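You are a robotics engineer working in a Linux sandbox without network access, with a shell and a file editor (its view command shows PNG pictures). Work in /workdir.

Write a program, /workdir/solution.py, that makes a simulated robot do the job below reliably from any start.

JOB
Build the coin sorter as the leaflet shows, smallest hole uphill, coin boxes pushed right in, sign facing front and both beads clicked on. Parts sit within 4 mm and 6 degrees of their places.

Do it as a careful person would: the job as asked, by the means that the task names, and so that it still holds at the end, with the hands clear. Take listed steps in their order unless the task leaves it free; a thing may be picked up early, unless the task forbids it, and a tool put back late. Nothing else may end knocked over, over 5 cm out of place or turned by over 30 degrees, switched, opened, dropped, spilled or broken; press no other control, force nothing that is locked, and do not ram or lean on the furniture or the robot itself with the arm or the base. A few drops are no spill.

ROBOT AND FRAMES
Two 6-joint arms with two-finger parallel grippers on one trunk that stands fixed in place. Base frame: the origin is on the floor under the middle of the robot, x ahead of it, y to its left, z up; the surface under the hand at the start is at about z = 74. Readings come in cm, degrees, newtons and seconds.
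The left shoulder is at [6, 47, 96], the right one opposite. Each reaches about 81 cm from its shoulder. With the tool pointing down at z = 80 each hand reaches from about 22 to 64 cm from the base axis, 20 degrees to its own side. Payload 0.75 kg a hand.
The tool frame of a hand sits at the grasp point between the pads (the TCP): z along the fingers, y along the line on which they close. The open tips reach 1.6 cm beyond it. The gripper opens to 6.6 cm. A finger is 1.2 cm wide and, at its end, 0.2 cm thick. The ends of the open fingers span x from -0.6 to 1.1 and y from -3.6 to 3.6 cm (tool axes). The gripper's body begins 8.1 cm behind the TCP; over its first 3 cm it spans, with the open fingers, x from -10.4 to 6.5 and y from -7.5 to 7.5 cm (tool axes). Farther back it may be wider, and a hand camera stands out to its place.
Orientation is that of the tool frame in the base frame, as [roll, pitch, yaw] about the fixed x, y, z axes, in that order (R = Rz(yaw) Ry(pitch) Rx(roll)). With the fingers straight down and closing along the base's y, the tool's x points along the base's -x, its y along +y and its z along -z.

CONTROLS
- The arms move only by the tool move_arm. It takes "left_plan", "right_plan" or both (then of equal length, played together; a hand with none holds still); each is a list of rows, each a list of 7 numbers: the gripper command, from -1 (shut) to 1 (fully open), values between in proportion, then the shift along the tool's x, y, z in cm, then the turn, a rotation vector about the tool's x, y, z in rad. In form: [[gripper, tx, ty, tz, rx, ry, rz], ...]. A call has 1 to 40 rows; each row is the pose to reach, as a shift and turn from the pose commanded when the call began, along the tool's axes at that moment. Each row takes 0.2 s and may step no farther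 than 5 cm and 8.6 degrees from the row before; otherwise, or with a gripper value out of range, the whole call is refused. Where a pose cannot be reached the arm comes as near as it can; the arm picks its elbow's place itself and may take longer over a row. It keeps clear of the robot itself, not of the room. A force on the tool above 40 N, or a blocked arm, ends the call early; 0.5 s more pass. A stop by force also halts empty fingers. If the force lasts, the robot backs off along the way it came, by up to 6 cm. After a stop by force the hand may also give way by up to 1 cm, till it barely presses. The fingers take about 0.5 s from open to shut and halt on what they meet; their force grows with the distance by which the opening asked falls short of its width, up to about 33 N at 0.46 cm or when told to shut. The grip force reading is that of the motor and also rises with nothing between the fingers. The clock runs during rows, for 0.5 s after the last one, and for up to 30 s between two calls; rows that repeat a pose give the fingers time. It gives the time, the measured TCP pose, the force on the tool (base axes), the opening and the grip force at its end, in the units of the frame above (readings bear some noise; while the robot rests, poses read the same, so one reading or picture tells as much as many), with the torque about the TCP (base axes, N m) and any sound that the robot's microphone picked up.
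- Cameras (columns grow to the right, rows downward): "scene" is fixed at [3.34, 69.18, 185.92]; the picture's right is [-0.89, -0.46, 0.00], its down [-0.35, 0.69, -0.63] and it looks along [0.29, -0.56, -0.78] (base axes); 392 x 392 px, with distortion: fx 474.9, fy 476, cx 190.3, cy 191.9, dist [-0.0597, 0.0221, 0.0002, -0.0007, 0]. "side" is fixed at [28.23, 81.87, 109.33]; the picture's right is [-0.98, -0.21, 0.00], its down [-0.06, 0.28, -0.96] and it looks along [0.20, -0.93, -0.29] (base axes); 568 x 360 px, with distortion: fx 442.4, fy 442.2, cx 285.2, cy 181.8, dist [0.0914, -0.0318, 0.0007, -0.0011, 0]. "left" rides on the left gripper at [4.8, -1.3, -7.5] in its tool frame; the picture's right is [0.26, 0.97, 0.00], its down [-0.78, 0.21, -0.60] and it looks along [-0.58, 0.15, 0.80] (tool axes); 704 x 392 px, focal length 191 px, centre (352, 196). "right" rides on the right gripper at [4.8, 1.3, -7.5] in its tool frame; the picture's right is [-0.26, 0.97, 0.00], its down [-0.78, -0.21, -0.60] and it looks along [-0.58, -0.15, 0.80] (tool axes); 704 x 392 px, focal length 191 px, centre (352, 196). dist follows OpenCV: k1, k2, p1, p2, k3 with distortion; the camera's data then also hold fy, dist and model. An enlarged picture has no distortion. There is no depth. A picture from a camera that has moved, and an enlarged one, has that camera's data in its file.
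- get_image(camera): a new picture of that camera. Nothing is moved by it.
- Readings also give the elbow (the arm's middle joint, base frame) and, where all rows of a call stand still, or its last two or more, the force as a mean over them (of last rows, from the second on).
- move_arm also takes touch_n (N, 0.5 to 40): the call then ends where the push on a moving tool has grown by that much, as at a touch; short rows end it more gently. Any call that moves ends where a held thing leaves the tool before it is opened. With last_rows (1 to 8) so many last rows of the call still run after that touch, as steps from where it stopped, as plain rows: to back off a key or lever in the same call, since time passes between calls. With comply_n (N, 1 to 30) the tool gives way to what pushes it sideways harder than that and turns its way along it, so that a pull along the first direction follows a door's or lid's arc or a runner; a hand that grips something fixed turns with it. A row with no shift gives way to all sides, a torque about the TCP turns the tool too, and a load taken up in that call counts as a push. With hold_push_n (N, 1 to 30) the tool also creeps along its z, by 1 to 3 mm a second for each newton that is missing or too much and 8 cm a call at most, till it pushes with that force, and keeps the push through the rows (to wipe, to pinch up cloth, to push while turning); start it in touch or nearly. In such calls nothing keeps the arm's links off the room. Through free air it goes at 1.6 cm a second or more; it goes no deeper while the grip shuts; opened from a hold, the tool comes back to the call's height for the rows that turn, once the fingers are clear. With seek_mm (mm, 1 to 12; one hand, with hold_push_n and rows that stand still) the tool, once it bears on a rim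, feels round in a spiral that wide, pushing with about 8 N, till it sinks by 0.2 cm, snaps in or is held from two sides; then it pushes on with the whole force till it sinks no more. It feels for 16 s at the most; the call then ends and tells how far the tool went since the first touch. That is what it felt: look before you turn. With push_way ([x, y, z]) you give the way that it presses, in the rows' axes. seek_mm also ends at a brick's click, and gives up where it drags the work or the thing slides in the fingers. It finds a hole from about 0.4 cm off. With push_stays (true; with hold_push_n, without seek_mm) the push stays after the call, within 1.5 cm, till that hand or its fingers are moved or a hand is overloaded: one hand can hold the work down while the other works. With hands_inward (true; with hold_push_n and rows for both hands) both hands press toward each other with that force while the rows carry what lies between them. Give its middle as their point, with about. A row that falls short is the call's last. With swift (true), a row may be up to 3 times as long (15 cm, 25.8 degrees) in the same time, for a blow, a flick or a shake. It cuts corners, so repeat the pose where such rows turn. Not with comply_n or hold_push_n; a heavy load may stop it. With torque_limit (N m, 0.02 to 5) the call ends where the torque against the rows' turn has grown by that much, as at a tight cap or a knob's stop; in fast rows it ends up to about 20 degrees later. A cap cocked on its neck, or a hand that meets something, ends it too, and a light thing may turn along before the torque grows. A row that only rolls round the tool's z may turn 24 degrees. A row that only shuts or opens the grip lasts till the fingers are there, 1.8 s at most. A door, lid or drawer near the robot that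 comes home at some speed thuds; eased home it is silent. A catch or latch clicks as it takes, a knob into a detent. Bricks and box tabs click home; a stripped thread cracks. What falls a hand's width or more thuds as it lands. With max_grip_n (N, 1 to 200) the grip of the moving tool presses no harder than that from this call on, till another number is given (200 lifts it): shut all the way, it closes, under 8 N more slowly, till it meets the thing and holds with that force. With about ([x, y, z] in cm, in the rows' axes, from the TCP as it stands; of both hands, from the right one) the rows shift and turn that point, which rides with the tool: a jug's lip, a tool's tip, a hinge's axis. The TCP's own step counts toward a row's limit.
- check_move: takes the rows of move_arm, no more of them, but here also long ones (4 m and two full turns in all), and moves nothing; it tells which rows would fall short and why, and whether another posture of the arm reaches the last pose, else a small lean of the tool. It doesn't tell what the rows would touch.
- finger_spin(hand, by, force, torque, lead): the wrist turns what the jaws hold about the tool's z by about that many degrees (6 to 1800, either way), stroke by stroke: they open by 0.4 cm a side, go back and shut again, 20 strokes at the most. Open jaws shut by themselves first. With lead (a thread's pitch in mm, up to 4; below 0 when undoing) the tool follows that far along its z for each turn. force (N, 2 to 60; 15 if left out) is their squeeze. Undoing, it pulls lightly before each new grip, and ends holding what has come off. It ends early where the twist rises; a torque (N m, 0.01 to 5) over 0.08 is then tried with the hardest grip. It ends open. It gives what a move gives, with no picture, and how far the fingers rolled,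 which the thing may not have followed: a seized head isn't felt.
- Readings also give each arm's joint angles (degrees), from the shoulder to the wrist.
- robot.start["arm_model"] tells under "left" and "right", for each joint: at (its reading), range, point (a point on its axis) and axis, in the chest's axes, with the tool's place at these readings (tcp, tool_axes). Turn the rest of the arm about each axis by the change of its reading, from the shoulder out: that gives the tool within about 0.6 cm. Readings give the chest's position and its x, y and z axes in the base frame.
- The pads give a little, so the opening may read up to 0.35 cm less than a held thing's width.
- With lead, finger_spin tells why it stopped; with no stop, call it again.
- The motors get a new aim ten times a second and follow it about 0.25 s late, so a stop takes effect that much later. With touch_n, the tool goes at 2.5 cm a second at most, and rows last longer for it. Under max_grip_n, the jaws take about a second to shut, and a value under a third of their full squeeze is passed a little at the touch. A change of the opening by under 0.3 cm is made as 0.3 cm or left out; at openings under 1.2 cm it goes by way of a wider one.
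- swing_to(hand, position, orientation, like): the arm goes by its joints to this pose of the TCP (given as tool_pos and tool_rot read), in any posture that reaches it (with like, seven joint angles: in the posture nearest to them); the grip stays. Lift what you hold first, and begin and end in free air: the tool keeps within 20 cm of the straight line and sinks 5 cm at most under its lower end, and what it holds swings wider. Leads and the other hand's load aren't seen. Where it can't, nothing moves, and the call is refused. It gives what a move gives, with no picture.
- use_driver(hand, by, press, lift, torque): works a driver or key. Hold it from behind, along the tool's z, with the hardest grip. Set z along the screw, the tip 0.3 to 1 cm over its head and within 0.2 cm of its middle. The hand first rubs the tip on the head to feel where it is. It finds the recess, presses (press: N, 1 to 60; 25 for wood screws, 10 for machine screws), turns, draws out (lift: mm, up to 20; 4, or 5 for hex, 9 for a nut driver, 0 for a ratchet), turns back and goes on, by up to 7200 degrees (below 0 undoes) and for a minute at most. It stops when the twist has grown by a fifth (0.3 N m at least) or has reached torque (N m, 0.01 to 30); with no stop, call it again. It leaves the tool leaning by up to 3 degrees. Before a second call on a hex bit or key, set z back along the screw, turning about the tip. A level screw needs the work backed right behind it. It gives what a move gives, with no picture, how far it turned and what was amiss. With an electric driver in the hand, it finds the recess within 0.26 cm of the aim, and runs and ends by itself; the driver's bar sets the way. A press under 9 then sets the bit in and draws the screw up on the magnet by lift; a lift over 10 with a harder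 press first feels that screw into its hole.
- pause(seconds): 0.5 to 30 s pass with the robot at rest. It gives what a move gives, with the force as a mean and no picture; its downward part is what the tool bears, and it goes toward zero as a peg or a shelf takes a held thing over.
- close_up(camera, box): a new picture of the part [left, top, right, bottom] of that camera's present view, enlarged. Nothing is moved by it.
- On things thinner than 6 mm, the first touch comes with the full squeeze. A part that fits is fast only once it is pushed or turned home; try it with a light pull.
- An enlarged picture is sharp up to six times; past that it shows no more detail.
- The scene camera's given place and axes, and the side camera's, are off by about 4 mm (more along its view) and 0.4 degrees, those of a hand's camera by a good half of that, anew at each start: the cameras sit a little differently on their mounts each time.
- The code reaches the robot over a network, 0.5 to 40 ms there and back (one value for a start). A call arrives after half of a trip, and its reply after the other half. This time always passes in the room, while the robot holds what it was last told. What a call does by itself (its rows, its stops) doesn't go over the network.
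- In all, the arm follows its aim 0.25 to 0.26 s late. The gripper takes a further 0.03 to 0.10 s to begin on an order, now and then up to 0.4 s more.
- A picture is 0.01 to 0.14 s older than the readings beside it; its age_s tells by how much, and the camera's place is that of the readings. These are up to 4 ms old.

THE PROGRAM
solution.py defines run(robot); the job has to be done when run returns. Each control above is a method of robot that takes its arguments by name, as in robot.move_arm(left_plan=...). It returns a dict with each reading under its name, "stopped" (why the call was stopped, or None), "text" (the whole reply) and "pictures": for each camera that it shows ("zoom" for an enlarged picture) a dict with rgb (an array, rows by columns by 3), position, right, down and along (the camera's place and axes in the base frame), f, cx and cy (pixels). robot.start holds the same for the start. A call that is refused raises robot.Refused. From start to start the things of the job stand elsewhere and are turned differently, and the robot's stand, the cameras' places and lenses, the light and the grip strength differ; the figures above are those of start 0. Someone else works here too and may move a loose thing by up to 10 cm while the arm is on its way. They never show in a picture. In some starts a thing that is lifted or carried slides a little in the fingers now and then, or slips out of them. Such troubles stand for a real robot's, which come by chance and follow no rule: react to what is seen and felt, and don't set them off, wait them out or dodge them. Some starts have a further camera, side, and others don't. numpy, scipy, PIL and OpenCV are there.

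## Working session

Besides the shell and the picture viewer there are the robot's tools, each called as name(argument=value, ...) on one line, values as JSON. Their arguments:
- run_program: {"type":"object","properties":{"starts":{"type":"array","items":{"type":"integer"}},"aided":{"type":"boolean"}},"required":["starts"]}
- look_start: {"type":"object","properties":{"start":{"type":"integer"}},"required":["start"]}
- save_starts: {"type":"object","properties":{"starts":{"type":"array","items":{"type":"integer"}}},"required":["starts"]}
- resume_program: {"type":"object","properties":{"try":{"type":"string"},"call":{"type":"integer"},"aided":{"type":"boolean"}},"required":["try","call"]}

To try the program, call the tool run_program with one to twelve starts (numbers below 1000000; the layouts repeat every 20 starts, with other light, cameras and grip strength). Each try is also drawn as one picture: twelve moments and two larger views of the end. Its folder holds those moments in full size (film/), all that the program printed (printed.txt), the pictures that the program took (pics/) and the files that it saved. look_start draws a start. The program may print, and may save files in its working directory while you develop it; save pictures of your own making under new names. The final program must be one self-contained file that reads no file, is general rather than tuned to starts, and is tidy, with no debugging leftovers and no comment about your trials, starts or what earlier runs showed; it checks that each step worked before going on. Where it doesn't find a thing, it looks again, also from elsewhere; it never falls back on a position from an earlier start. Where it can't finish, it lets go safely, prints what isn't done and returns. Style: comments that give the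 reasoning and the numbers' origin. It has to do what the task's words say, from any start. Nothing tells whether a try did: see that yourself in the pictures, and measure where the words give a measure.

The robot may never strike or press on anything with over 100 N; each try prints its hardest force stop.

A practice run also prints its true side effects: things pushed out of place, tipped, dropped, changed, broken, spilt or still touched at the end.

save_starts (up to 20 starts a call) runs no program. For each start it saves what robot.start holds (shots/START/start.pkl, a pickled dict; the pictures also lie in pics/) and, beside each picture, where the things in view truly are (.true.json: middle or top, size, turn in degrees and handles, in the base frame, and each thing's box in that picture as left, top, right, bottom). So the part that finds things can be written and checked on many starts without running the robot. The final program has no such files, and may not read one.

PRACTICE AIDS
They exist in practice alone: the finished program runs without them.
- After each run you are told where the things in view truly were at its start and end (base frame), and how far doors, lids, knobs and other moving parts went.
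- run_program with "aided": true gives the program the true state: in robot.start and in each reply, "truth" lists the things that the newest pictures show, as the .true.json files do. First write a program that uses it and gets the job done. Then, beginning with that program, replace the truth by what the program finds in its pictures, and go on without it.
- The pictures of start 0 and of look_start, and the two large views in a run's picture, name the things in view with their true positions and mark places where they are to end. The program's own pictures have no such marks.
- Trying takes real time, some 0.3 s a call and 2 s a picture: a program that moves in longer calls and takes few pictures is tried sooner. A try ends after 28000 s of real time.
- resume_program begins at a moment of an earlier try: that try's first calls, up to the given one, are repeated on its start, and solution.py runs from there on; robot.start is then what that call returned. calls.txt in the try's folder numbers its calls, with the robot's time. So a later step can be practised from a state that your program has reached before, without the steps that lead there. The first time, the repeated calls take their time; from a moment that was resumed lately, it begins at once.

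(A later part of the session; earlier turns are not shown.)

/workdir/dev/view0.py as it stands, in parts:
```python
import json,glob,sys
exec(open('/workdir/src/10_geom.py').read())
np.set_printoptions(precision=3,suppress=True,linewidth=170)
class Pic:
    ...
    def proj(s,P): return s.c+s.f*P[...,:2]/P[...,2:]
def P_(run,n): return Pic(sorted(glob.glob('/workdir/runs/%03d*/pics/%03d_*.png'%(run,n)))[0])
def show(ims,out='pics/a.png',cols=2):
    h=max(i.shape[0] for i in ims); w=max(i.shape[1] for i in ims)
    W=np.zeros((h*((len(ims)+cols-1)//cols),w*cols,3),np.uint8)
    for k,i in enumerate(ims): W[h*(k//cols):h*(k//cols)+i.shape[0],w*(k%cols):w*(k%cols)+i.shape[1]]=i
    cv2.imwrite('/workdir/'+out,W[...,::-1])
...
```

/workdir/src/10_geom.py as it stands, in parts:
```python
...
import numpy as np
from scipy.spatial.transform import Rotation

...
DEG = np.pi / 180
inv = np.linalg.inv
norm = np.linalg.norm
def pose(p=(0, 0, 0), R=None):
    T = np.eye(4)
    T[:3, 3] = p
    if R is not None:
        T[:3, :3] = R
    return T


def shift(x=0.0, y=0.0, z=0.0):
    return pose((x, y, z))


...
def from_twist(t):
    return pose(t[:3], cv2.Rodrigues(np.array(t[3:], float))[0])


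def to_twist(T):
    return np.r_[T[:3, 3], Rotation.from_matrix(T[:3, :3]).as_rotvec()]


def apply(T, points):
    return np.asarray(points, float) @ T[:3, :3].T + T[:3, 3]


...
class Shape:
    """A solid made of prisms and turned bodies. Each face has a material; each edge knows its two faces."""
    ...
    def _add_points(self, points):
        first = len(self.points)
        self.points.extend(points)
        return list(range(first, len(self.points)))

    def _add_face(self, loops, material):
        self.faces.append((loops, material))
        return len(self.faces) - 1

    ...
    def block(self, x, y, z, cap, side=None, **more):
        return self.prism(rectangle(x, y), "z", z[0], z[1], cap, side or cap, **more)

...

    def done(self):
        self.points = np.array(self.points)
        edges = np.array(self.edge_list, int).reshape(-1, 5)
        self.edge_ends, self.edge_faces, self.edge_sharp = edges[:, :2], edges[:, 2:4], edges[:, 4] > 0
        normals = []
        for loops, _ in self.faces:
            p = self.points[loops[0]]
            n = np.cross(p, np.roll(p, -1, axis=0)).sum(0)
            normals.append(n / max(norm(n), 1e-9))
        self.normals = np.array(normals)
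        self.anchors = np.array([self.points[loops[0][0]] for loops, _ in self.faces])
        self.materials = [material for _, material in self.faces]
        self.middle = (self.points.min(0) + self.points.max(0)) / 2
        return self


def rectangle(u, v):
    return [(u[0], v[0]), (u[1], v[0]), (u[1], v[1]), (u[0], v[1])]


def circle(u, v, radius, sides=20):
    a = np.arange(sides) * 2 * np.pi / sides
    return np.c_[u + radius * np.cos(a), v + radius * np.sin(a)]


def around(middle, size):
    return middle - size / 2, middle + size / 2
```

View /workdir/pics/a.png

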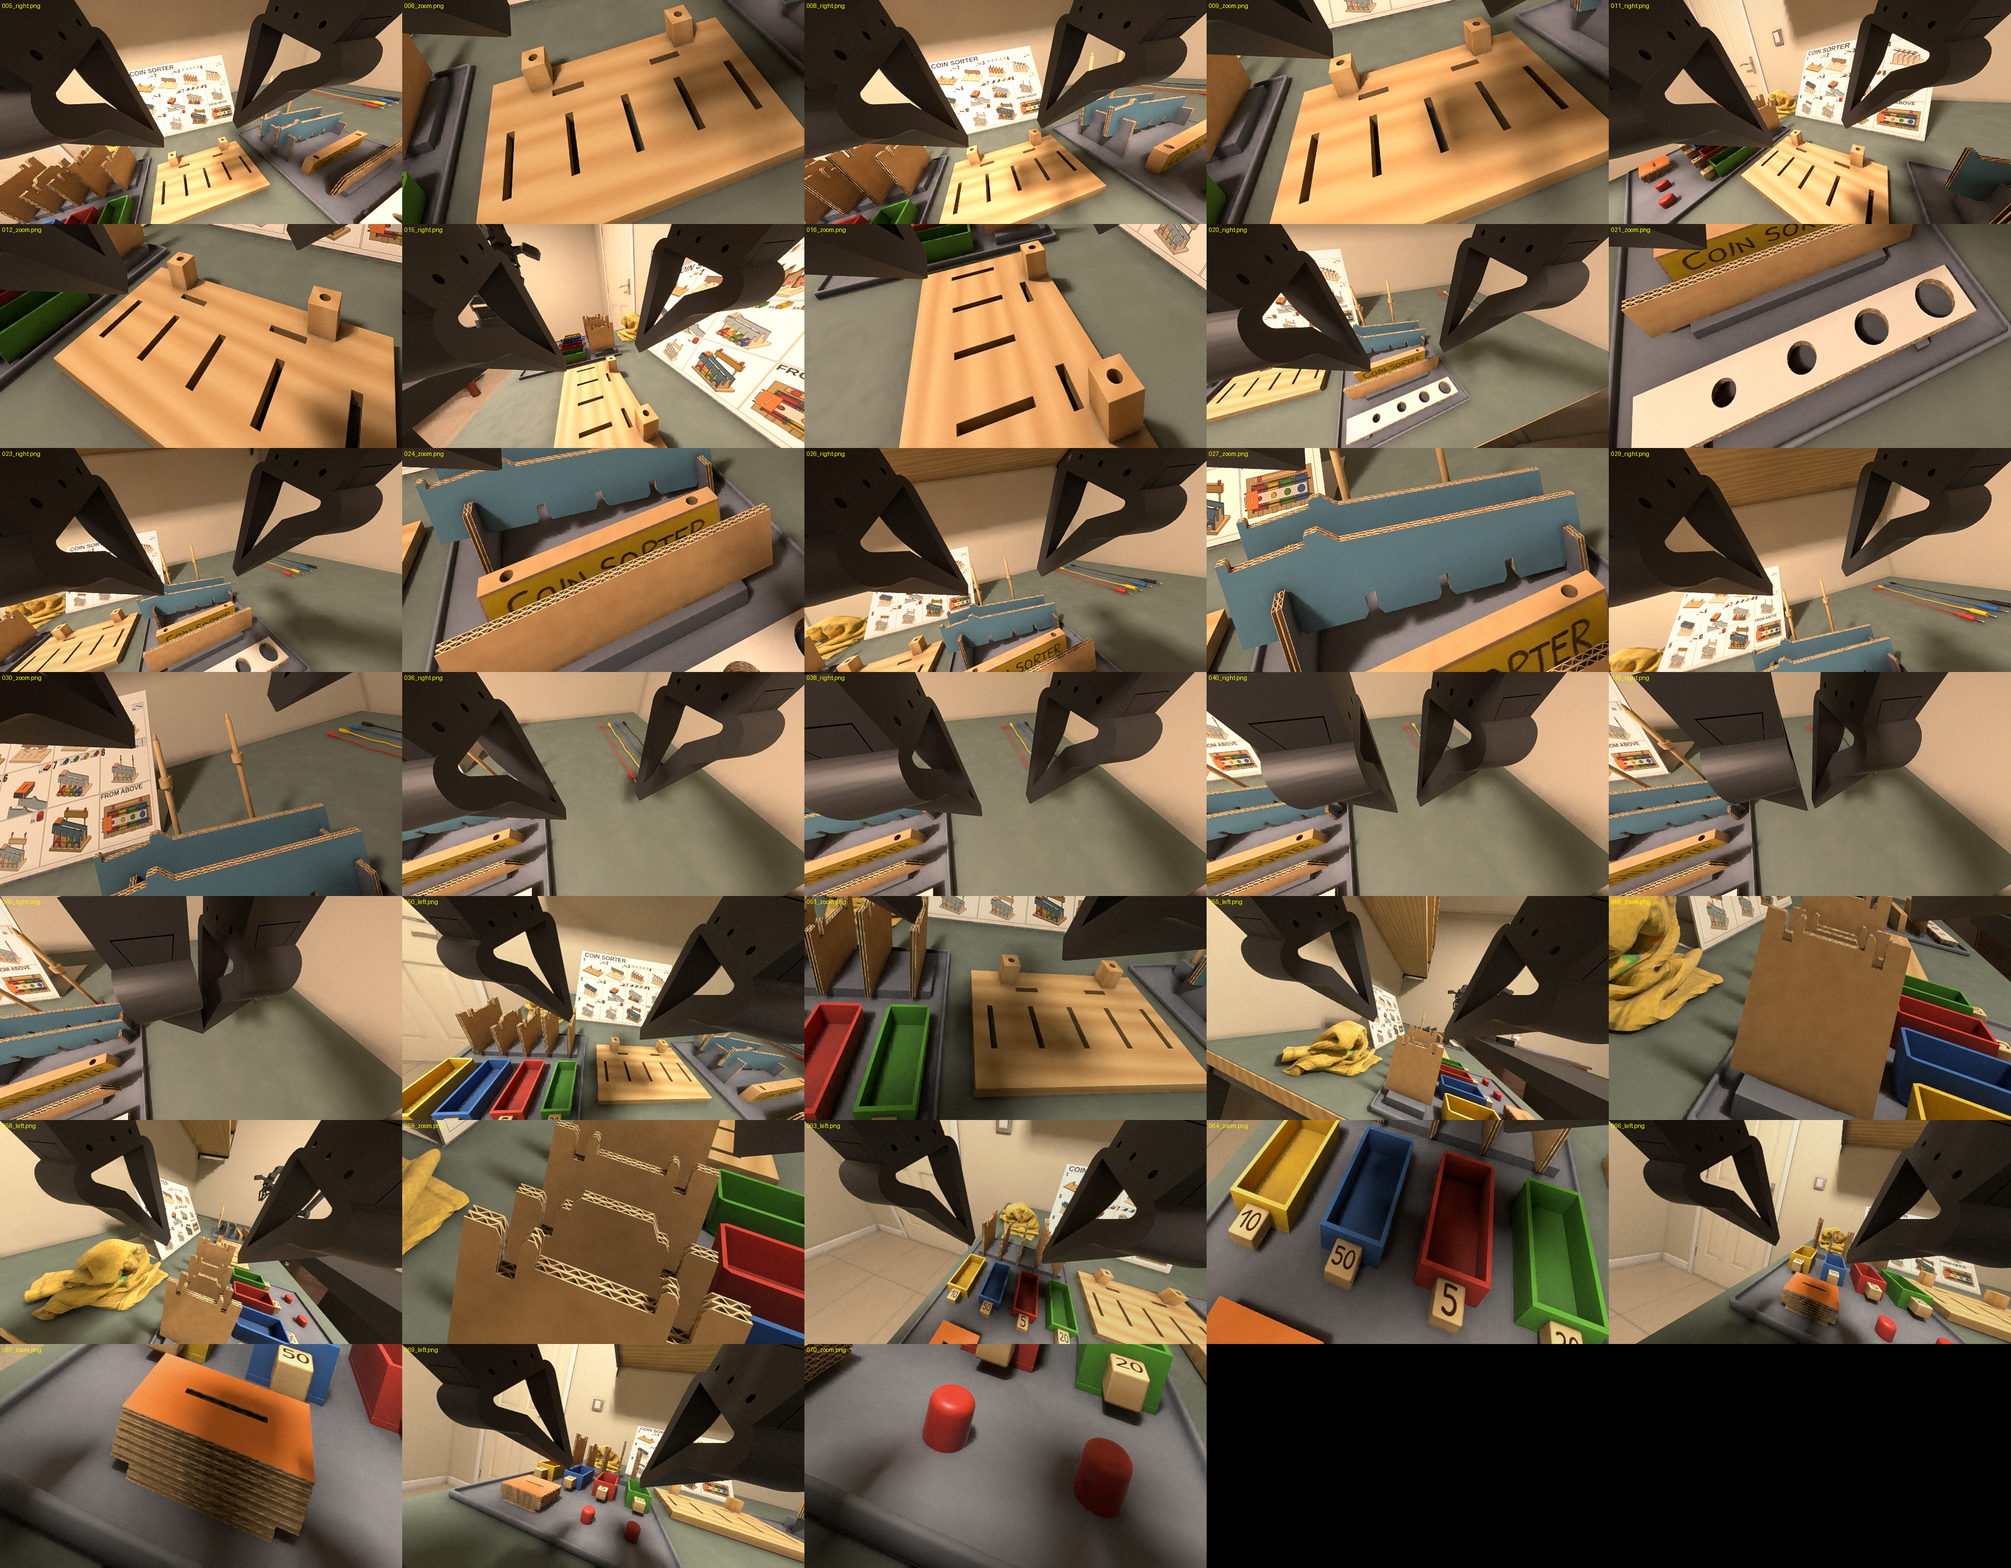

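```bash
cd /workdir; cat > dev/t1.py <<'E'
exec(open('dev/view0.py').read())
def grid(p,s=1.5,x0=0,x1=704,y0=0,y1=280):
    im=(255*(p.rgb[::-1,::-1]/255.)**0.55).astype('u1')[y0:y1,x0:x1]; im=cv2.resize(im,None,fx=s,fy=s,interpolation=cv2.INTER_CUBIC); ov=im.copy()
    for x in range(x0,x1,50): cv2.line(ov,(int((x-x0)*s),0),(int((x-x0)*s),9999),(0,255,255)); cv2.putText(im,str(x),(int((x-x0)*s)+2,12),0,.4,(255,255,0))
    for y in range(y0,y1,50): cv2.line(ov,(0,int((y-y0)*s)),(9999,int((y-y0)*s)),(0,255,255)); cv2.putText(im,str(y),(2,int((y-y0)*s)-2),0,.4,(255,255,0))
    return cv2.addWeighted(im,.8,ov,.2,0)
show([grid(P_(9,n),2) for n in (36,40,45)],cols=1)
E
python3 dev/t1.py
```

```text
(no output)
```

View /workdir/pics/a.png

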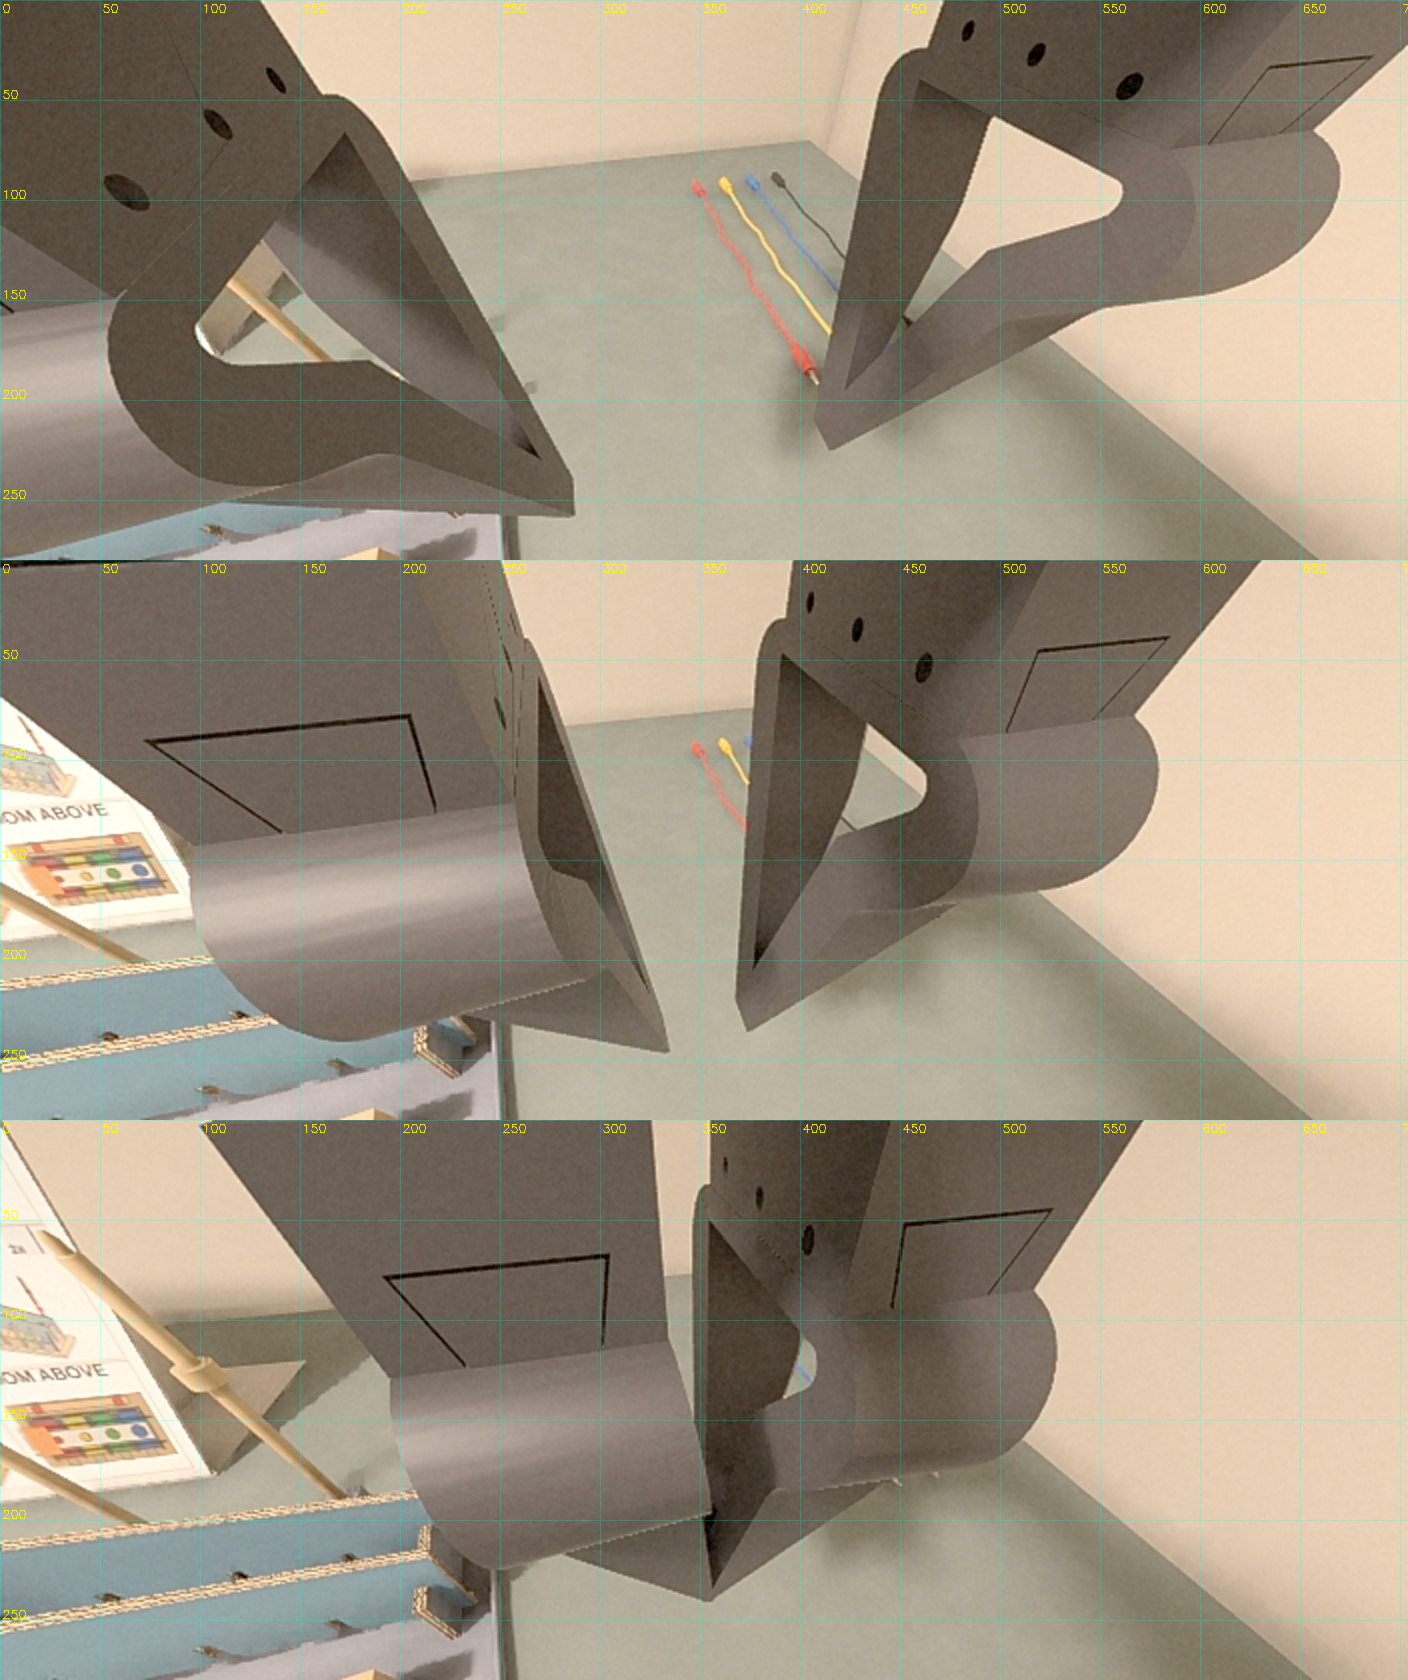

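```bash
cd /workdir; cat > dev/t2.py <<'E'
exec(open('dev/view0.py').read())
from scipy.optimize import least_squares
p=P_(9,36); print(p.f,p.c)
import pickle
d=pickle.load(open('shots/0/start.pkl','rb'))
for h in ('left','right'):
    a=d['arm_model'][h]; T=pose(d[h+'_tool_pos'],np.array(a['tool_axes']).T); c=d['pictures'][h]
    print(h,inv(T)@pose(c['position'],np.array([c['right'],c['down'],c['along']]).T))
W={0:6.61,1:1.98,2:0.0}
obs={'A':[(0,1,574,516),(0,-1,830,450),(1,1,668,1052),(1,-1,748,1031),(2,1,710,1601)],
'B':[(0,1,573,478),(0,-1,814,420),(1,-1,736,1000)],
'C':[(0,1,321,94),(0,-1,927,48),(1,-1,786,618),(2,-1,710,1185)],
'D':[(0,1,117,299),(0,-1,1170,150),(1,1,514,803),(1,-1,958,738),(2,1,668,1337),(2,-1,843,1316)],
'E':[(0,-1,1312,131),(1,1,195,846),(1,-1,1135,716),(2,1,390,1379),(2,-1,1034,1290)],
'F':[(0,1,385,454),(0,-1,1005,320),(1,1,605,970),(1,-1,862,912),(2,-1,775,1490)],
'G':[(0,1,540,458),(0,-1,846,388),(1,-1,754,968)],
'H':[(0,1,346,133),(0,-1,919,80),(1,1,539,678),(1,-1,781,652),(2,-1,708,1220)],
'I':[(0,1,368,360),(0,-1,988,251),(1,-1,835,838),(2,-1,757,1410),(1,1,587,881)]}
def cam():
    c,s=np.cos(15*DEG),np.sin(15*DEG); c2,s2=np.cos(36.5*DEG),np.sin(36.5*DEG)
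    return pose([4.8,1.3,-7.5],np.array([[-s,c,0],[-c*c2,-s*c2,-s2],[-c*s2,-s*s2,c2]]).T)
print(cam())
def res(x):
    T=inv(cam()@from_twist(x[:6])); r=list(x[:6]/np.array([.2,.2,.2,.005,.005,.005])*.5)
    for k,(n,o) in enumerate(obs.items()):
        P=x[6+3*k:9+3*k]
        for im,s,u,v in o:
            q=p.proj(apply(T,[P[0],s*(P[1]+W[im]/2),P[2]])); r+=list(q-[704-u/2,392-(v-560*im)/2])
    return np.array(r)
s=least_squares(res,np.r_[np.zeros(6),np.tile([0,0,-1],len(obs))]); print(s.x[:6],np.abs(s.fun).max(),s.fun.std())
for k,n in enumerate(obs): print(n,s.x[6+3*k:9+3*k])
E
python3 dev/t2.py
```

```text
190.9 [352. 196.]
left [[ 0.257 -0.775 -0.578  4.717]
 [ 0.967  0.206  0.153 -1.297]
 [ 0.    -0.598  0.802 -7.535]
 [ 0.     0.     0.     1.   ]]
right [[-0.255 -0.775 -0.578  4.723]
 [ 0.967 -0.205 -0.152  1.237]
 [-0.    -0.597  0.802 -7.436]
 [ 0.     0.     0.     1.   ]]
[[-0.259 -0.776 -0.575  4.8  ]
 [ 0.966 -0.208 -0.154  1.3  ]
 [ 0.    -0.595  0.804 -7.5  ]
 [ 0.     0.     0.     1.   ]]
[-0.162  0.035  0.026 -0.001 -0.003  0.   ] 4.653268682681528 1.3118190353553123
A [1.114 0.001 1.421]
B [ 0.165 -0.03   1.405]
C [-1.5    0.681 -6.007]
D [ 2.165  0.726 -6.011]
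E [ 2.175  2.576 -6.014]
F [ 2.132  0.58  -3.886]
G [ 0.484  0.162 -0.427]
H [-1.437  0.667 -5.634]
I [ 1.281  0.561 -4.441]
```

```bash
cd /workdir; python3 - <<'E'
s=open('src/10_geom.py').read()
s=s.replace("from scipy.spatial.transform import Rotation","from scipy.spatial import ConvexHull\nfrom scipy.spatial.transform import Rotation")
s=s.replace('''    def done(self):''','''    def hull(self, points, material):
        """The convex hull of points. It hides what lies behind it; its edges are not looked for."""
        index, hull = self._add_points(points), ConvexHull(points)
        for corners, plane in zip(hull.simplices, hull.equations):
            a, b, c = hull.points[corners]
            outward = np.cross(b - a, c - a) @ plane[:3] > 0
            self._add_face([[index[i] for i in (corners if outward else corners[::-1])]], material)
        return self

    def done(self):''')
open('src/10_geom.py','w').write(s)
E
cat > src/30_vision.py <<'E'
# --------------------------------------------------------------------------------------
# Seeing: a tree of frames carries shapes and cameras; the free ones are moved until the
# shapes' edges lie on the edges in the pictures.
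# --------------------------------------------------------------------------------------


class Frame:
    """A pose relative to a parent frame, perhaps with a shape."""

    def __init__(self, name, parent=None, local=None, shape=None):
        self.name, self.parent, self.shape = name, parent, shape
        self.local = np.eye(4) if local is None else local.copy()

    def world(self):
        return self.local if self.parent is None else self.parent.world() @ self.local

    def chain(self):
        return [self] + (self.parent.chain() if self.parent else [])

    def put(self, world_pose):
        self.local = world_pose.copy() if self.parent is None else inv(self.parent.world()) @ world_pose

    def attach(self, parent):
        here = self.world()
        self.parent = parent
        self.put(here)


def slack(cm, degrees):
    """Standard deviations of a pose along and about its own axes; each argument is one number or three."""
    return np.r_[np.broadcast_to(cm, 3), np.broadcast_to(degrees, 3) * DEG] + 1e-5


class View:
    """One picture, with the frame of the camera that took it (x right, y down, z ahead)."""

    NEAR = 0.8   # nothing nearer to the lens than this is drawn

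    def __init__(self, rgb, f, cx, cy, camera):
        self.rgb, self.f, self.camera = rgb, f, camera
        self.centre = np.array([cx, cy]) - 0.5   # pixel centres lie at half numbers
        self.height, self.width = rgb.shape[:2]
        self.colour = cv2.GaussianBlur(rgb.astype(np.float32), (0, 0), 0.6)

    def project(self, points):
        return self.centre + self.f * points[..., :2] / np.maximum(points[..., 2:], 1e-3)

    def pixel_of(self, world_points):
        return self.project(apply(inv(self.camera.world()), world_points))

    def rays(self, pixels):
        return np.concatenate([(pixels - self.centre) / self.f, np.ones(pixels.shape[:-1] + (1,))], -1)

    def inside(self, pixels, margin=0):
        return np.all((pixels >= margin) & (pixels <= [self.width - 1 - margin, self.height - 1 - margin]), -1)

    def sample(self, image, pixels):
        flat = pixels.reshape(len(pixels), -1, 2).astype(np.float32)
        values = cv2.remap(image, flat[..., 0], flat[..., 1], cv2.INTER_LINEAR, borderMode=cv2.BORDER_REPLICATE)
        return values.reshape(pixels.shape[:-1] + image.shape[2:])

    def clipped(self, loop):
        if loop[:, 2].min() >= self.NEAR:
            return loop
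        out = []
        for a, b in zip(loop, np.roll(loop, -1, axis=0)):
            if a[2] >= self.NEAR:
                out.append(a)
            if (a[2] >= self.NEAR) != (b[2] >= self.NEAR):
                out.append(a + (b - a) * (self.NEAR - a[2]) / (b[2] - a[2]))
        return np.array(out).reshape(-1, 3)

    def render(self, frames):
        """Notes for each pixel the nearest face (0: none), and for each face its plane, material and owner."""
        self.face_at = np.zeros((self.height, self.width), np.int32)
        nearness = np.zeros((self.height, self.width), np.float32)
        planes, self.face_material, self.face_owner = [np.zeros(3)], ["none"], [None]
        u = ((np.arange(self.width) - self.centre[0]) / self.f).astype(np.float32)
        v = ((np.arange(self.height) - self.centre[1]) / self.f).astype(np.float32)
        to_camera = inv(self.camera.world())
        for frame in frames:
            shape, T = frame.shape, to_camera @ frame.world()
            points, normals = apply(T, shape.points), shape.normals @ T[:3, :3].T
            pixels, in_front = self.project(points), points[:, 2].min() >= self.NEAR
            if points[:, 2].max() < self.NEAR or in_front and (
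                    np.any(pixels.max(0) < 0) or np.any(pixels.min(0) > [self.width, self.height])):
                continue
            offsets = np.sum(normals * apply(T, shape.anchors), 1)
            for k in np.flatnonzero(offsets < -1e-3):
                loops, material = shape.faces[k]
                loops = [pixels[loop] if in_front else self.project(self.clipped(points[loop])) for loop in loops]
                if len(loops[0]) < 3:
                    continue
                x0, y0 = np.maximum(loops[0].min(0), 0).astype(int)
                x1, y1 = np.minimum(loops[0].max(0) + 2, [self.width, self.height]).astype(int)
                if x1 <= x0 or y1 <= y0:
                    continue
                mask = np.zeros((y1 - y0, x1 - x0), np.uint8)
                cv2.fillPoly(mask, [np.rint((p - [x0, y0]) * 16).astype(np.int32) for p in loops if len(p)], 1, 8, 4)
                a, b, c = plane = normals[k] / offsets[k]
                near = np.float32(a) * u[x0:x1] + (np.float32(b) * v[y0:y1, None] + np.float32(c))
                np.minimum(near, 1 / max(points[shape.faces[k][0][0], 2].min(), self.NEAR), out=near)
                wins = (mask > 0) & (near > nearness[y0:y1, x0:x1])
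                nearness[y0:y1, x0:x1][wins] = near[wins]
                self.face_at[y0:y1, x0:x1][wins] = len(planes)
                planes.append(plane)
                self.face_material.append(material)
                self.face_owner.append(frame)
        self.face_plane, self.face_material = np.array(planes), np.array(self.face_material)

    def faces_at(self, pixels):
        x, y = np.rint(pixels).astype(int).T
        return self.face_at[np.clip(y, 0, self.height - 1), np.clip(x, 0, self.width - 1)]

    def edge_points(self, frame, spacing=4.0):
        """Points on the visible edges of a frame's shape, after render()."""
        shape, T = frame.shape, inv(self.camera.world()) @ frame.world()
        facing = np.sum((shape.normals @ T[:3, :3].T) * apply(T, shape.anchors), 1) < 0
        front = facing[shape.edge_faces].sum(1)
        edges = np.flatnonzero((front == 1) | (front == 2) & shape.edge_sharp)
        ends = apply(T, shape.points)[shape.edge_ends[edges]]
        keep = ends[:, :, 2].min(1) > self.NEAR
        edges, ends = edges[keep], ends[keep]
        span = np.diff(self.project(ends), axis=1)[:, 0]
        length = norm(span, axis=1)
        counts = np.minimum(length / spacing + 0.5, 150).astype(int)
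        which = np.repeat(np.arange(len(edges)), counts)
        along = (np.arange(len(which)) - np.repeat(np.cumsum(counts) - counts, counts) + 0.5) / counts[which]
        depth = ends[which, :, 2]
        along = along * depth[:, 0] / (along * depth[:, 0] + (1 - along) * depth[:, 1])
        points = ends[which, 0] + along[:, None] * (ends[which, 1] - ends[which, 0])
        pixels = self.project(points)
        tangent = span[which] / length[which, None]
        normal = tangent @ np.array([[0.0, 1.0], [-1.0, 0.0]])
        keep = self.inside(pixels, 3)
        # A point is dropped where a face on either side of it lies in front of it.
        rays, sides = self.rays(pixels), []
        for step in (-1.6 * normal, 1.6 * normal, -2.5 * tangent, 2.5 * tangent):
            sides.append(self.faces_at(pixels + step))
            keep &= np.sum(self.face_plane[sides[-1]] * rays, 1) * (points[:, 2] - 0.12) < 1
        unit = self.face_plane / np.maximum(norm(self.face_plane, axis=1, keepdims=True), 1e-9)
        materials = self.face_material[np.stack(sides[:2], 1)]
        alike = materials[:, 0] == materials[:, 1]
        keep &= ~alike | (np.sum(unit[sides[0]] * unit[sides[1]], 1) < 0.9)
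        keep &= np.any(materials != "dark", 1) & np.any(materials != "none", 1)
        return Edges(frame, apply(inv(T), points[keep]), normal[keep], materials[keep],
                     np.where(alike, 0.4, 1.0)[keep], edges[which][keep], along[keep])

    def edge_candidates(self, edges, reach):
        """Looks across each edge point for steps of colour. Gives the offsets (px) and strengths of the best three."""
        pixels = self.pixel_of(apply(edges.frame.world(), edges.points))
        steps = np.arange(-reach - 3, reach + 4.0)
        tangent = edges.normal @ np.array([[0.0, -1.0], [1.0, 0.0]])
        spots = (pixels[:, None, None] + steps[:, None, None] * edges.normal[:, None, None]
                 + np.array([-1.5, 0, 1.5])[:, None] * tangent[:, None, None])
        profile = np.log(self.sample(self.colour, spots).mean(2) + 25)
        change = profile[:, 2:] - profile[:, :-2]
        grey = change.mean(2, keepdims=True)
        strength = np.sqrt(grey[..., 0] ** 2 + 2 * np.sum((change - grey) ** 2, 2))
        before, here, after = strength[:, 1:-3], strength[:, 2:-2], strength[:, 3:-1]
        peak = (here > before) & (here >= after)
        offsets = steps[3:-3] + np.clip(0.5 * (before - after) / np.minimum(before - 2 * here + after, -1e-6), -.5, .5)
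        # Steps of under 0.04 in the logarithm are grain; from 0.25 on a step counts in full.
        quality = peak * np.clip((here - 0.04) / 0.2, 0, 1) ** 0.7
        quality *= colour_match(profile[:, 1:-5], edges.materials[:, 0])
        quality *= colour_match(profile[:, 5:-1], edges.materials[:, 1])
        best = np.argsort(-quality, 1)[:, :4]
        across = np.sum(pixels * edges.normal, 1)[:, None]
        return across + np.take_along_axis(offsets, best, 1), np.take_along_axis(quality, best, 1)


class Edges:
    """Edge points of one frame in one view: place in the frame, direction across, material on both sides."""

    def __init__(self, frame, points, normal, materials, weight, index, along):
        self.frame, self.points, self.normal, self.materials, self.weight = frame, points, normal, materials, weight
        self.index, self.along = index, along


def colour_match(log_colours, materials):
    return 1.0


def pose_jacobian(frame, world_points):
    """How world points move when the frame is shifted along and turned about its own axes."""
    T = frame.world()
    R = T[:3, :3]
    J = np.empty((len(world_points), 3, 6))
    J[:, :, :3] = R
    for k in range(3):
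        J[:, :, 3 + k] = np.cross(R[:, k], world_points - T[:3, 3])
    return J


class Fit:
    """Fits free frames to pictures.

    sights: (view, frames that are drawn in it, those of them whose edges count).
    free: {frame: slack}; each is held to its present pose by that much.
    """

    def __init__(self, sights, free):
        self.sights, self.free = sights, list(free)
        self.prior = [frame.local.copy() for frame in self.free]
        self.stiffness = 1 / np.concatenate([free[frame] for frame in self.free]) ** 2
        self.groups, self.covariance, self.support = [], None, {}

    def draw(self):
        self.groups = []
        for view, drawn, counted in self.sights:
            view.render(drawn)
            for frame in counted:
                edges = view.edge_points(frame)
                if len(edges.points):
                    self.groups.append((view, edges))

    def departure(self):
        return np.concatenate([to_twist(inv(T) @ frame.local) for T, frame in zip(self.prior, self.free)])

    def linearised(self, view, edges):
        """Where the edge points lie across their edges (px), and how that changes with the free frames."""
        points = apply(edges.frame.world(), edges.points)
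        C = view.camera.world()
        seen = apply(inv(C), points)
        across = np.sum(view.project(seen) * edges.normal, 1)
        slope = np.c_[edges.normal, -np.sum(edges.normal * seen[:, :2], 1) / seen[:, 2]] * view.f / seen[:, 2:]
        slope = slope @ C[:3, :3].T
        J = np.zeros((len(points), 6 * len(self.free)))
        moves_thing, moves_camera = edges.frame.chain(), view.camera.chain()
        for k, frame in enumerate(self.free):
            sign = (frame in moves_thing) - (frame in moves_camera)
            if sign:
                J[:, 6 * k:6 * k + 6] = sign * np.einsum("ni,nij->nj", slope, pose_jacobian(frame, points))
        return across, J

    def settle(self, reach, widths):
        """Finds edges within reach px, then pulls the frames to them, heeding ever nearer ones only."""
        found = [view.edge_candidates(edges, reach) for view, edges in self.groups]
        for width in widths:
            H, g = np.diag(self.stiffness), -self.stiffness * self.departure()
            self.support = {}
            for (view, edges), (places, quality) in zip(self.groups, found):
                across, J = self.linearised(view, edges)
                gaps = places - across[:, None]
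                belief = quality * np.exp(-0.5 * (gaps / width) ** 2)
                share = belief / (belief.sum(1, keepdims=True) + 0.15)
                # Neighbouring points err together, so about four of them count as one measurement.
                weight = edges.weight / (4 * max(width, 0.7) ** 2)
                H += J.T @ (J * (weight * share.sum(1))[:, None])
                g += J.T @ (weight * np.sum(share * gaps, 1))
                hits = np.max(quality * np.exp(-0.5 * (gaps / 1.2) ** 2), 1)
                self.support[edges.frame] = self.support.get(edges.frame, 0) + np.array(
                    [edges.weight @ hits, edges.weight.sum()])
            self.covariance = inv(H)
            step = self.covariance @ g
            for k, frame in enumerate(self.free):
                frame.local = frame.local @ from_twist(step[6 * k:6 * k + 6])

    def refine(self, reach=6):
        self.draw()
        self.settle(reach, np.geomspace(reach / 2, 1.5, 6))
        self.draw()
        self.settle(3, (1.3, 1.0, 0.8, 0.7, 0.7))
        return self

    def agreement(self, frames=None):
        """The share (0..1) of the expected edges that the pictures show, and how many points were expected."""
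        hits, total = sum((self.support[f] for f in self.support if frames is None or f in frames), np.zeros(2))
        return hits / max(total, 1), total
E
cat > dev/lib.py <<'E'
import json,glob,sys,time,pickle
for _f in sorted(glob.glob('/workdir/src/[1-8]*.py')): exec(compile(open(_f).read(),_f,'exec'))
np.set_printoptions(precision=3,suppress=True,linewidth=170)
def load(f):
    d=json.load(open(f[:-4]+'.json')); rgb=cv2.imread(f)[...,::-1].copy()
    R=np.array([d['right'],d['down'],d['along']]).T; u,_,v=np.linalg.svd(R)
    V=View(rgb,d['f'],d['cx'],d['cy'],Frame('cam',None,pose(d['position'],u@v))); V.name=f.split('/')[-1]; V.T0=V.camera.local.copy(); return V
def V_(run,n): return load(sorted(glob.glob('/workdir/runs/%03d*/pics/%03d_*.png'%(run,n)))[0])
def show(ims,out='pics/a.png',cols=2):
    h=max(i.shape[0] for i in ims); w=max(i.shape[1] for i in ims)
    W=np.zeros((h*((len(ims)+cols-1)//cols),w*cols,3),np.uint8)
    for k,i in enumerate(ims): W[h*(k//cols):h*(k//cols)+i.shape[0],w*(k%cols):w*(k%cols)+i.shape[1]]=i
    cv2.imwrite('/workdir/'+out,W[...,::-1])
def overlay(view,drawn,counted=None,s=1.5,rot=True,text=''):
    view.render(drawn); im=cv2.resize(view.rgb,None,fx=s,fy=s,interpolation=cv2.INTER_CUBIC)
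    for fr in (drawn if counted is None else counted):
        e=view.edge_points(fr)
        if not len(e.points): continue
        px=view.pixel_of(apply(fr.world(),e.points)); pl,q=view.edge_candidates(e,3)
        hit=np.max(q*np.exp(-.5*((pl-np.sum(px*e.normal,1)[:,None])/1.2)**2),1)
        for p,h in zip(px,hit):
            cv2.circle(im,tuple(np.rint(((p+.5)*s-.5)*16).astype(int)),16,(0,255,0) if h>.3 else (255,0,255),-1,cv2.LINE_AA,4)
    if rot and view.width==704: im=im[::-1,::-1].copy()
    cv2.putText(im,getattr(view,'name','')+' '+text,(4,14),0,.5,(255,255,0))
    return im
def rectify(view,T,ur,vr,s=50,grid=1):
    U,V=np.meshgrid(np.arange(ur[0],ur[1],1/s),np.arange(vr[1],vr[0],-1/s))
    q=view.pixel_of(apply(T,np.stack([U,V,0*U],-1))).astype('f4')
    im=cv2.remap(view.rgb,q[...,0],q[...,1],cv2.INTER_CUBIC); ov=im.copy()
    for u in range(int(np.ceil(ur[0])),int(ur[1])+1,grid):
        x=int(round((u-ur[0])*s)); cv2.line(ov,(x,0),(x,9999),(0,255,255),1); cv2.putText(im,str(u),(x+2,12),0,.4,(255,255,255))
    for v in range(int(np.ceil(vr[0])),int(vr[1])+1,grid):
        y=int(round((vr[1]-v)*s)); cv2.line(ov,(0,y),(9999,y),(0,255,255),1); cv2.putText(im,str(v),(2,y-2),0,.4,(255,255,255))
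    return cv2.addWeighted(im,.75,ov,.25,0)
def pnp(view,pts,px,rot=True):
    """seed the camera from clicked pixels (in the rotated picture)"""
    from scipy.optimize import least_squares
    px=np.array(px,float); px=[703,391]-px if rot else px; T0=view.camera.local.copy()
    def r(x):
        view.camera.local=T0@from_twist(x); return np.r_[(view.pixel_of(pts)-px).ravel(),x/slack(2,5)]
    r(least_squares(r,np.zeros(6)).x)
def bundle(views,build,P,free,rounds=((8,4),(5,2.5),(4,1.5),(3,1),(3,.8)),cam=slack(2,5),verbose=True):
    """build(P)->list of frames (world poses); fits cameras and the parameters in free {name:sigma}"""
    P0=dict(P); names=list(free); Tp=[v.camera.local.copy() for v in views]
    for reach,width in rounds:
        frames=build(P); groups=[]
        for iv,v in enumerate(views):
            v.render(frames+getattr(v,'extra',[]))
            for k,fr in enumerate(frames):
                e=v.edge_points(fr,3.0)
                if len(e.points): groups.append((iv,k,e,*v.edge_candidates(e,reach)))
        for it in range(3):
            def pts(frs,k,e):
                sh=frs[k].shape; en=sh.points[sh.edge_ends[e.index]]
                return apply(frs[k].world(),en[:,0]+e.along[:,None]*(en[:,1]-en[:,0]))
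            frs=build(P); alt=[build({**P,n:P[n]+1e-3}) for n in names]
            N=6*len(views)+len(names); st=np.r_[np.tile(1/cam**2,len(views)),[1/free[n]**2 for n in names]]
            dep=np.r_[np.concatenate([to_twist(inv(T)@v.camera.local) for T,v in zip(Tp,views)]),[P[n]-P0[n] for n in names]]
            H=np.diag(st); g=-st*dep
            for iv,k,e,pl,q in groups:
                v=views[iv]; w=pts(frs,k,e); a=np.sum(v.pixel_of(w)*e.normal,1); J=np.zeros((len(a),N))
                for j in range(6):
                    d=np.zeros(6); d[j]=1e-4
                    J[:,6*iv+j]=(np.sum(v.project(apply(inv(v.camera.world()@from_twist(d)),w))*e.normal,1)-a)/1e-4
                for j in range(len(names)): J[:,6*len(views)+j]=(np.sum(v.pixel_of(pts(alt[j],k,e))*e.normal,1)-a)/1e-3
                gaps=pl-a[:,None]; b=q*np.exp(-.5*(gaps/width)**2); sh=b/(b.sum(1,keepdims=True)+.15); wt=e.weight/(4*width**2)
                H+=J.T@(J*(wt*sh.sum(1))[:,None]); g+=J.T@(wt*np.sum(sh*gaps,1))
            C=inv(H); x=C@g
            for iv,v in enumerate(views): v.camera.local=v.camera.local@from_twist(x[6*iv:6*iv+6])
            for j,n in enumerate(names): P[n]+=x[6*len(views)+j]
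    if verbose: print(' '.join('%s=%.3f(%.3f)'%(n,P[n],np.sqrt(C[6*len(views)+j,6*len(views)+j])) for j,n in enumerate(names)))
    return build(P)
E
cat > dev/m_base.py <<'E'
exec(open('dev/lib.py').read())
def build(P):
    pi=P['pitch']
    holes=[rectangle(around(0,P['sl']),around(k*pi,P['sw'])) for k in range(-2,3)]+[rectangle(around(P['wx'],P['ww']),around(s*P['wy'],P['wl'])) for s in(-1,1)]
    S=Shape().block((P['xf'],P['xb']),(-P['yr'],P['yl']),(-P['th'],0),'wood',holes=holes)
    for s in(-1,1): S.block(around(P['px'],P['ps']),around(s*P['py'],P['ps']),(0,P['ph']),'wood',holes=[circle(P['px'],s*P['py'],P['pr'],12)])
    return [Frame('base',None,shift(48.2,-5.3,75.2),S.done())]
P=dict(pitch=5.2,sl=5,sw=.7,wx=5,ww=.7,wy=5.2,wl=3,xf=-6,xb=8.5,yr=12.6,yl=12.6,th=1.2,px=7.2,py=7.8,ps=2.0,ph=3.2,pr=.45)
vs=[V_(9,n) for n in (6,9,12,16,51)]
if __name__=='__main__': show([overlay(v,build(P),s=1) for v in vs],cols=3)
E
python3 dev/m_base.py
```

```text
(no output)
```

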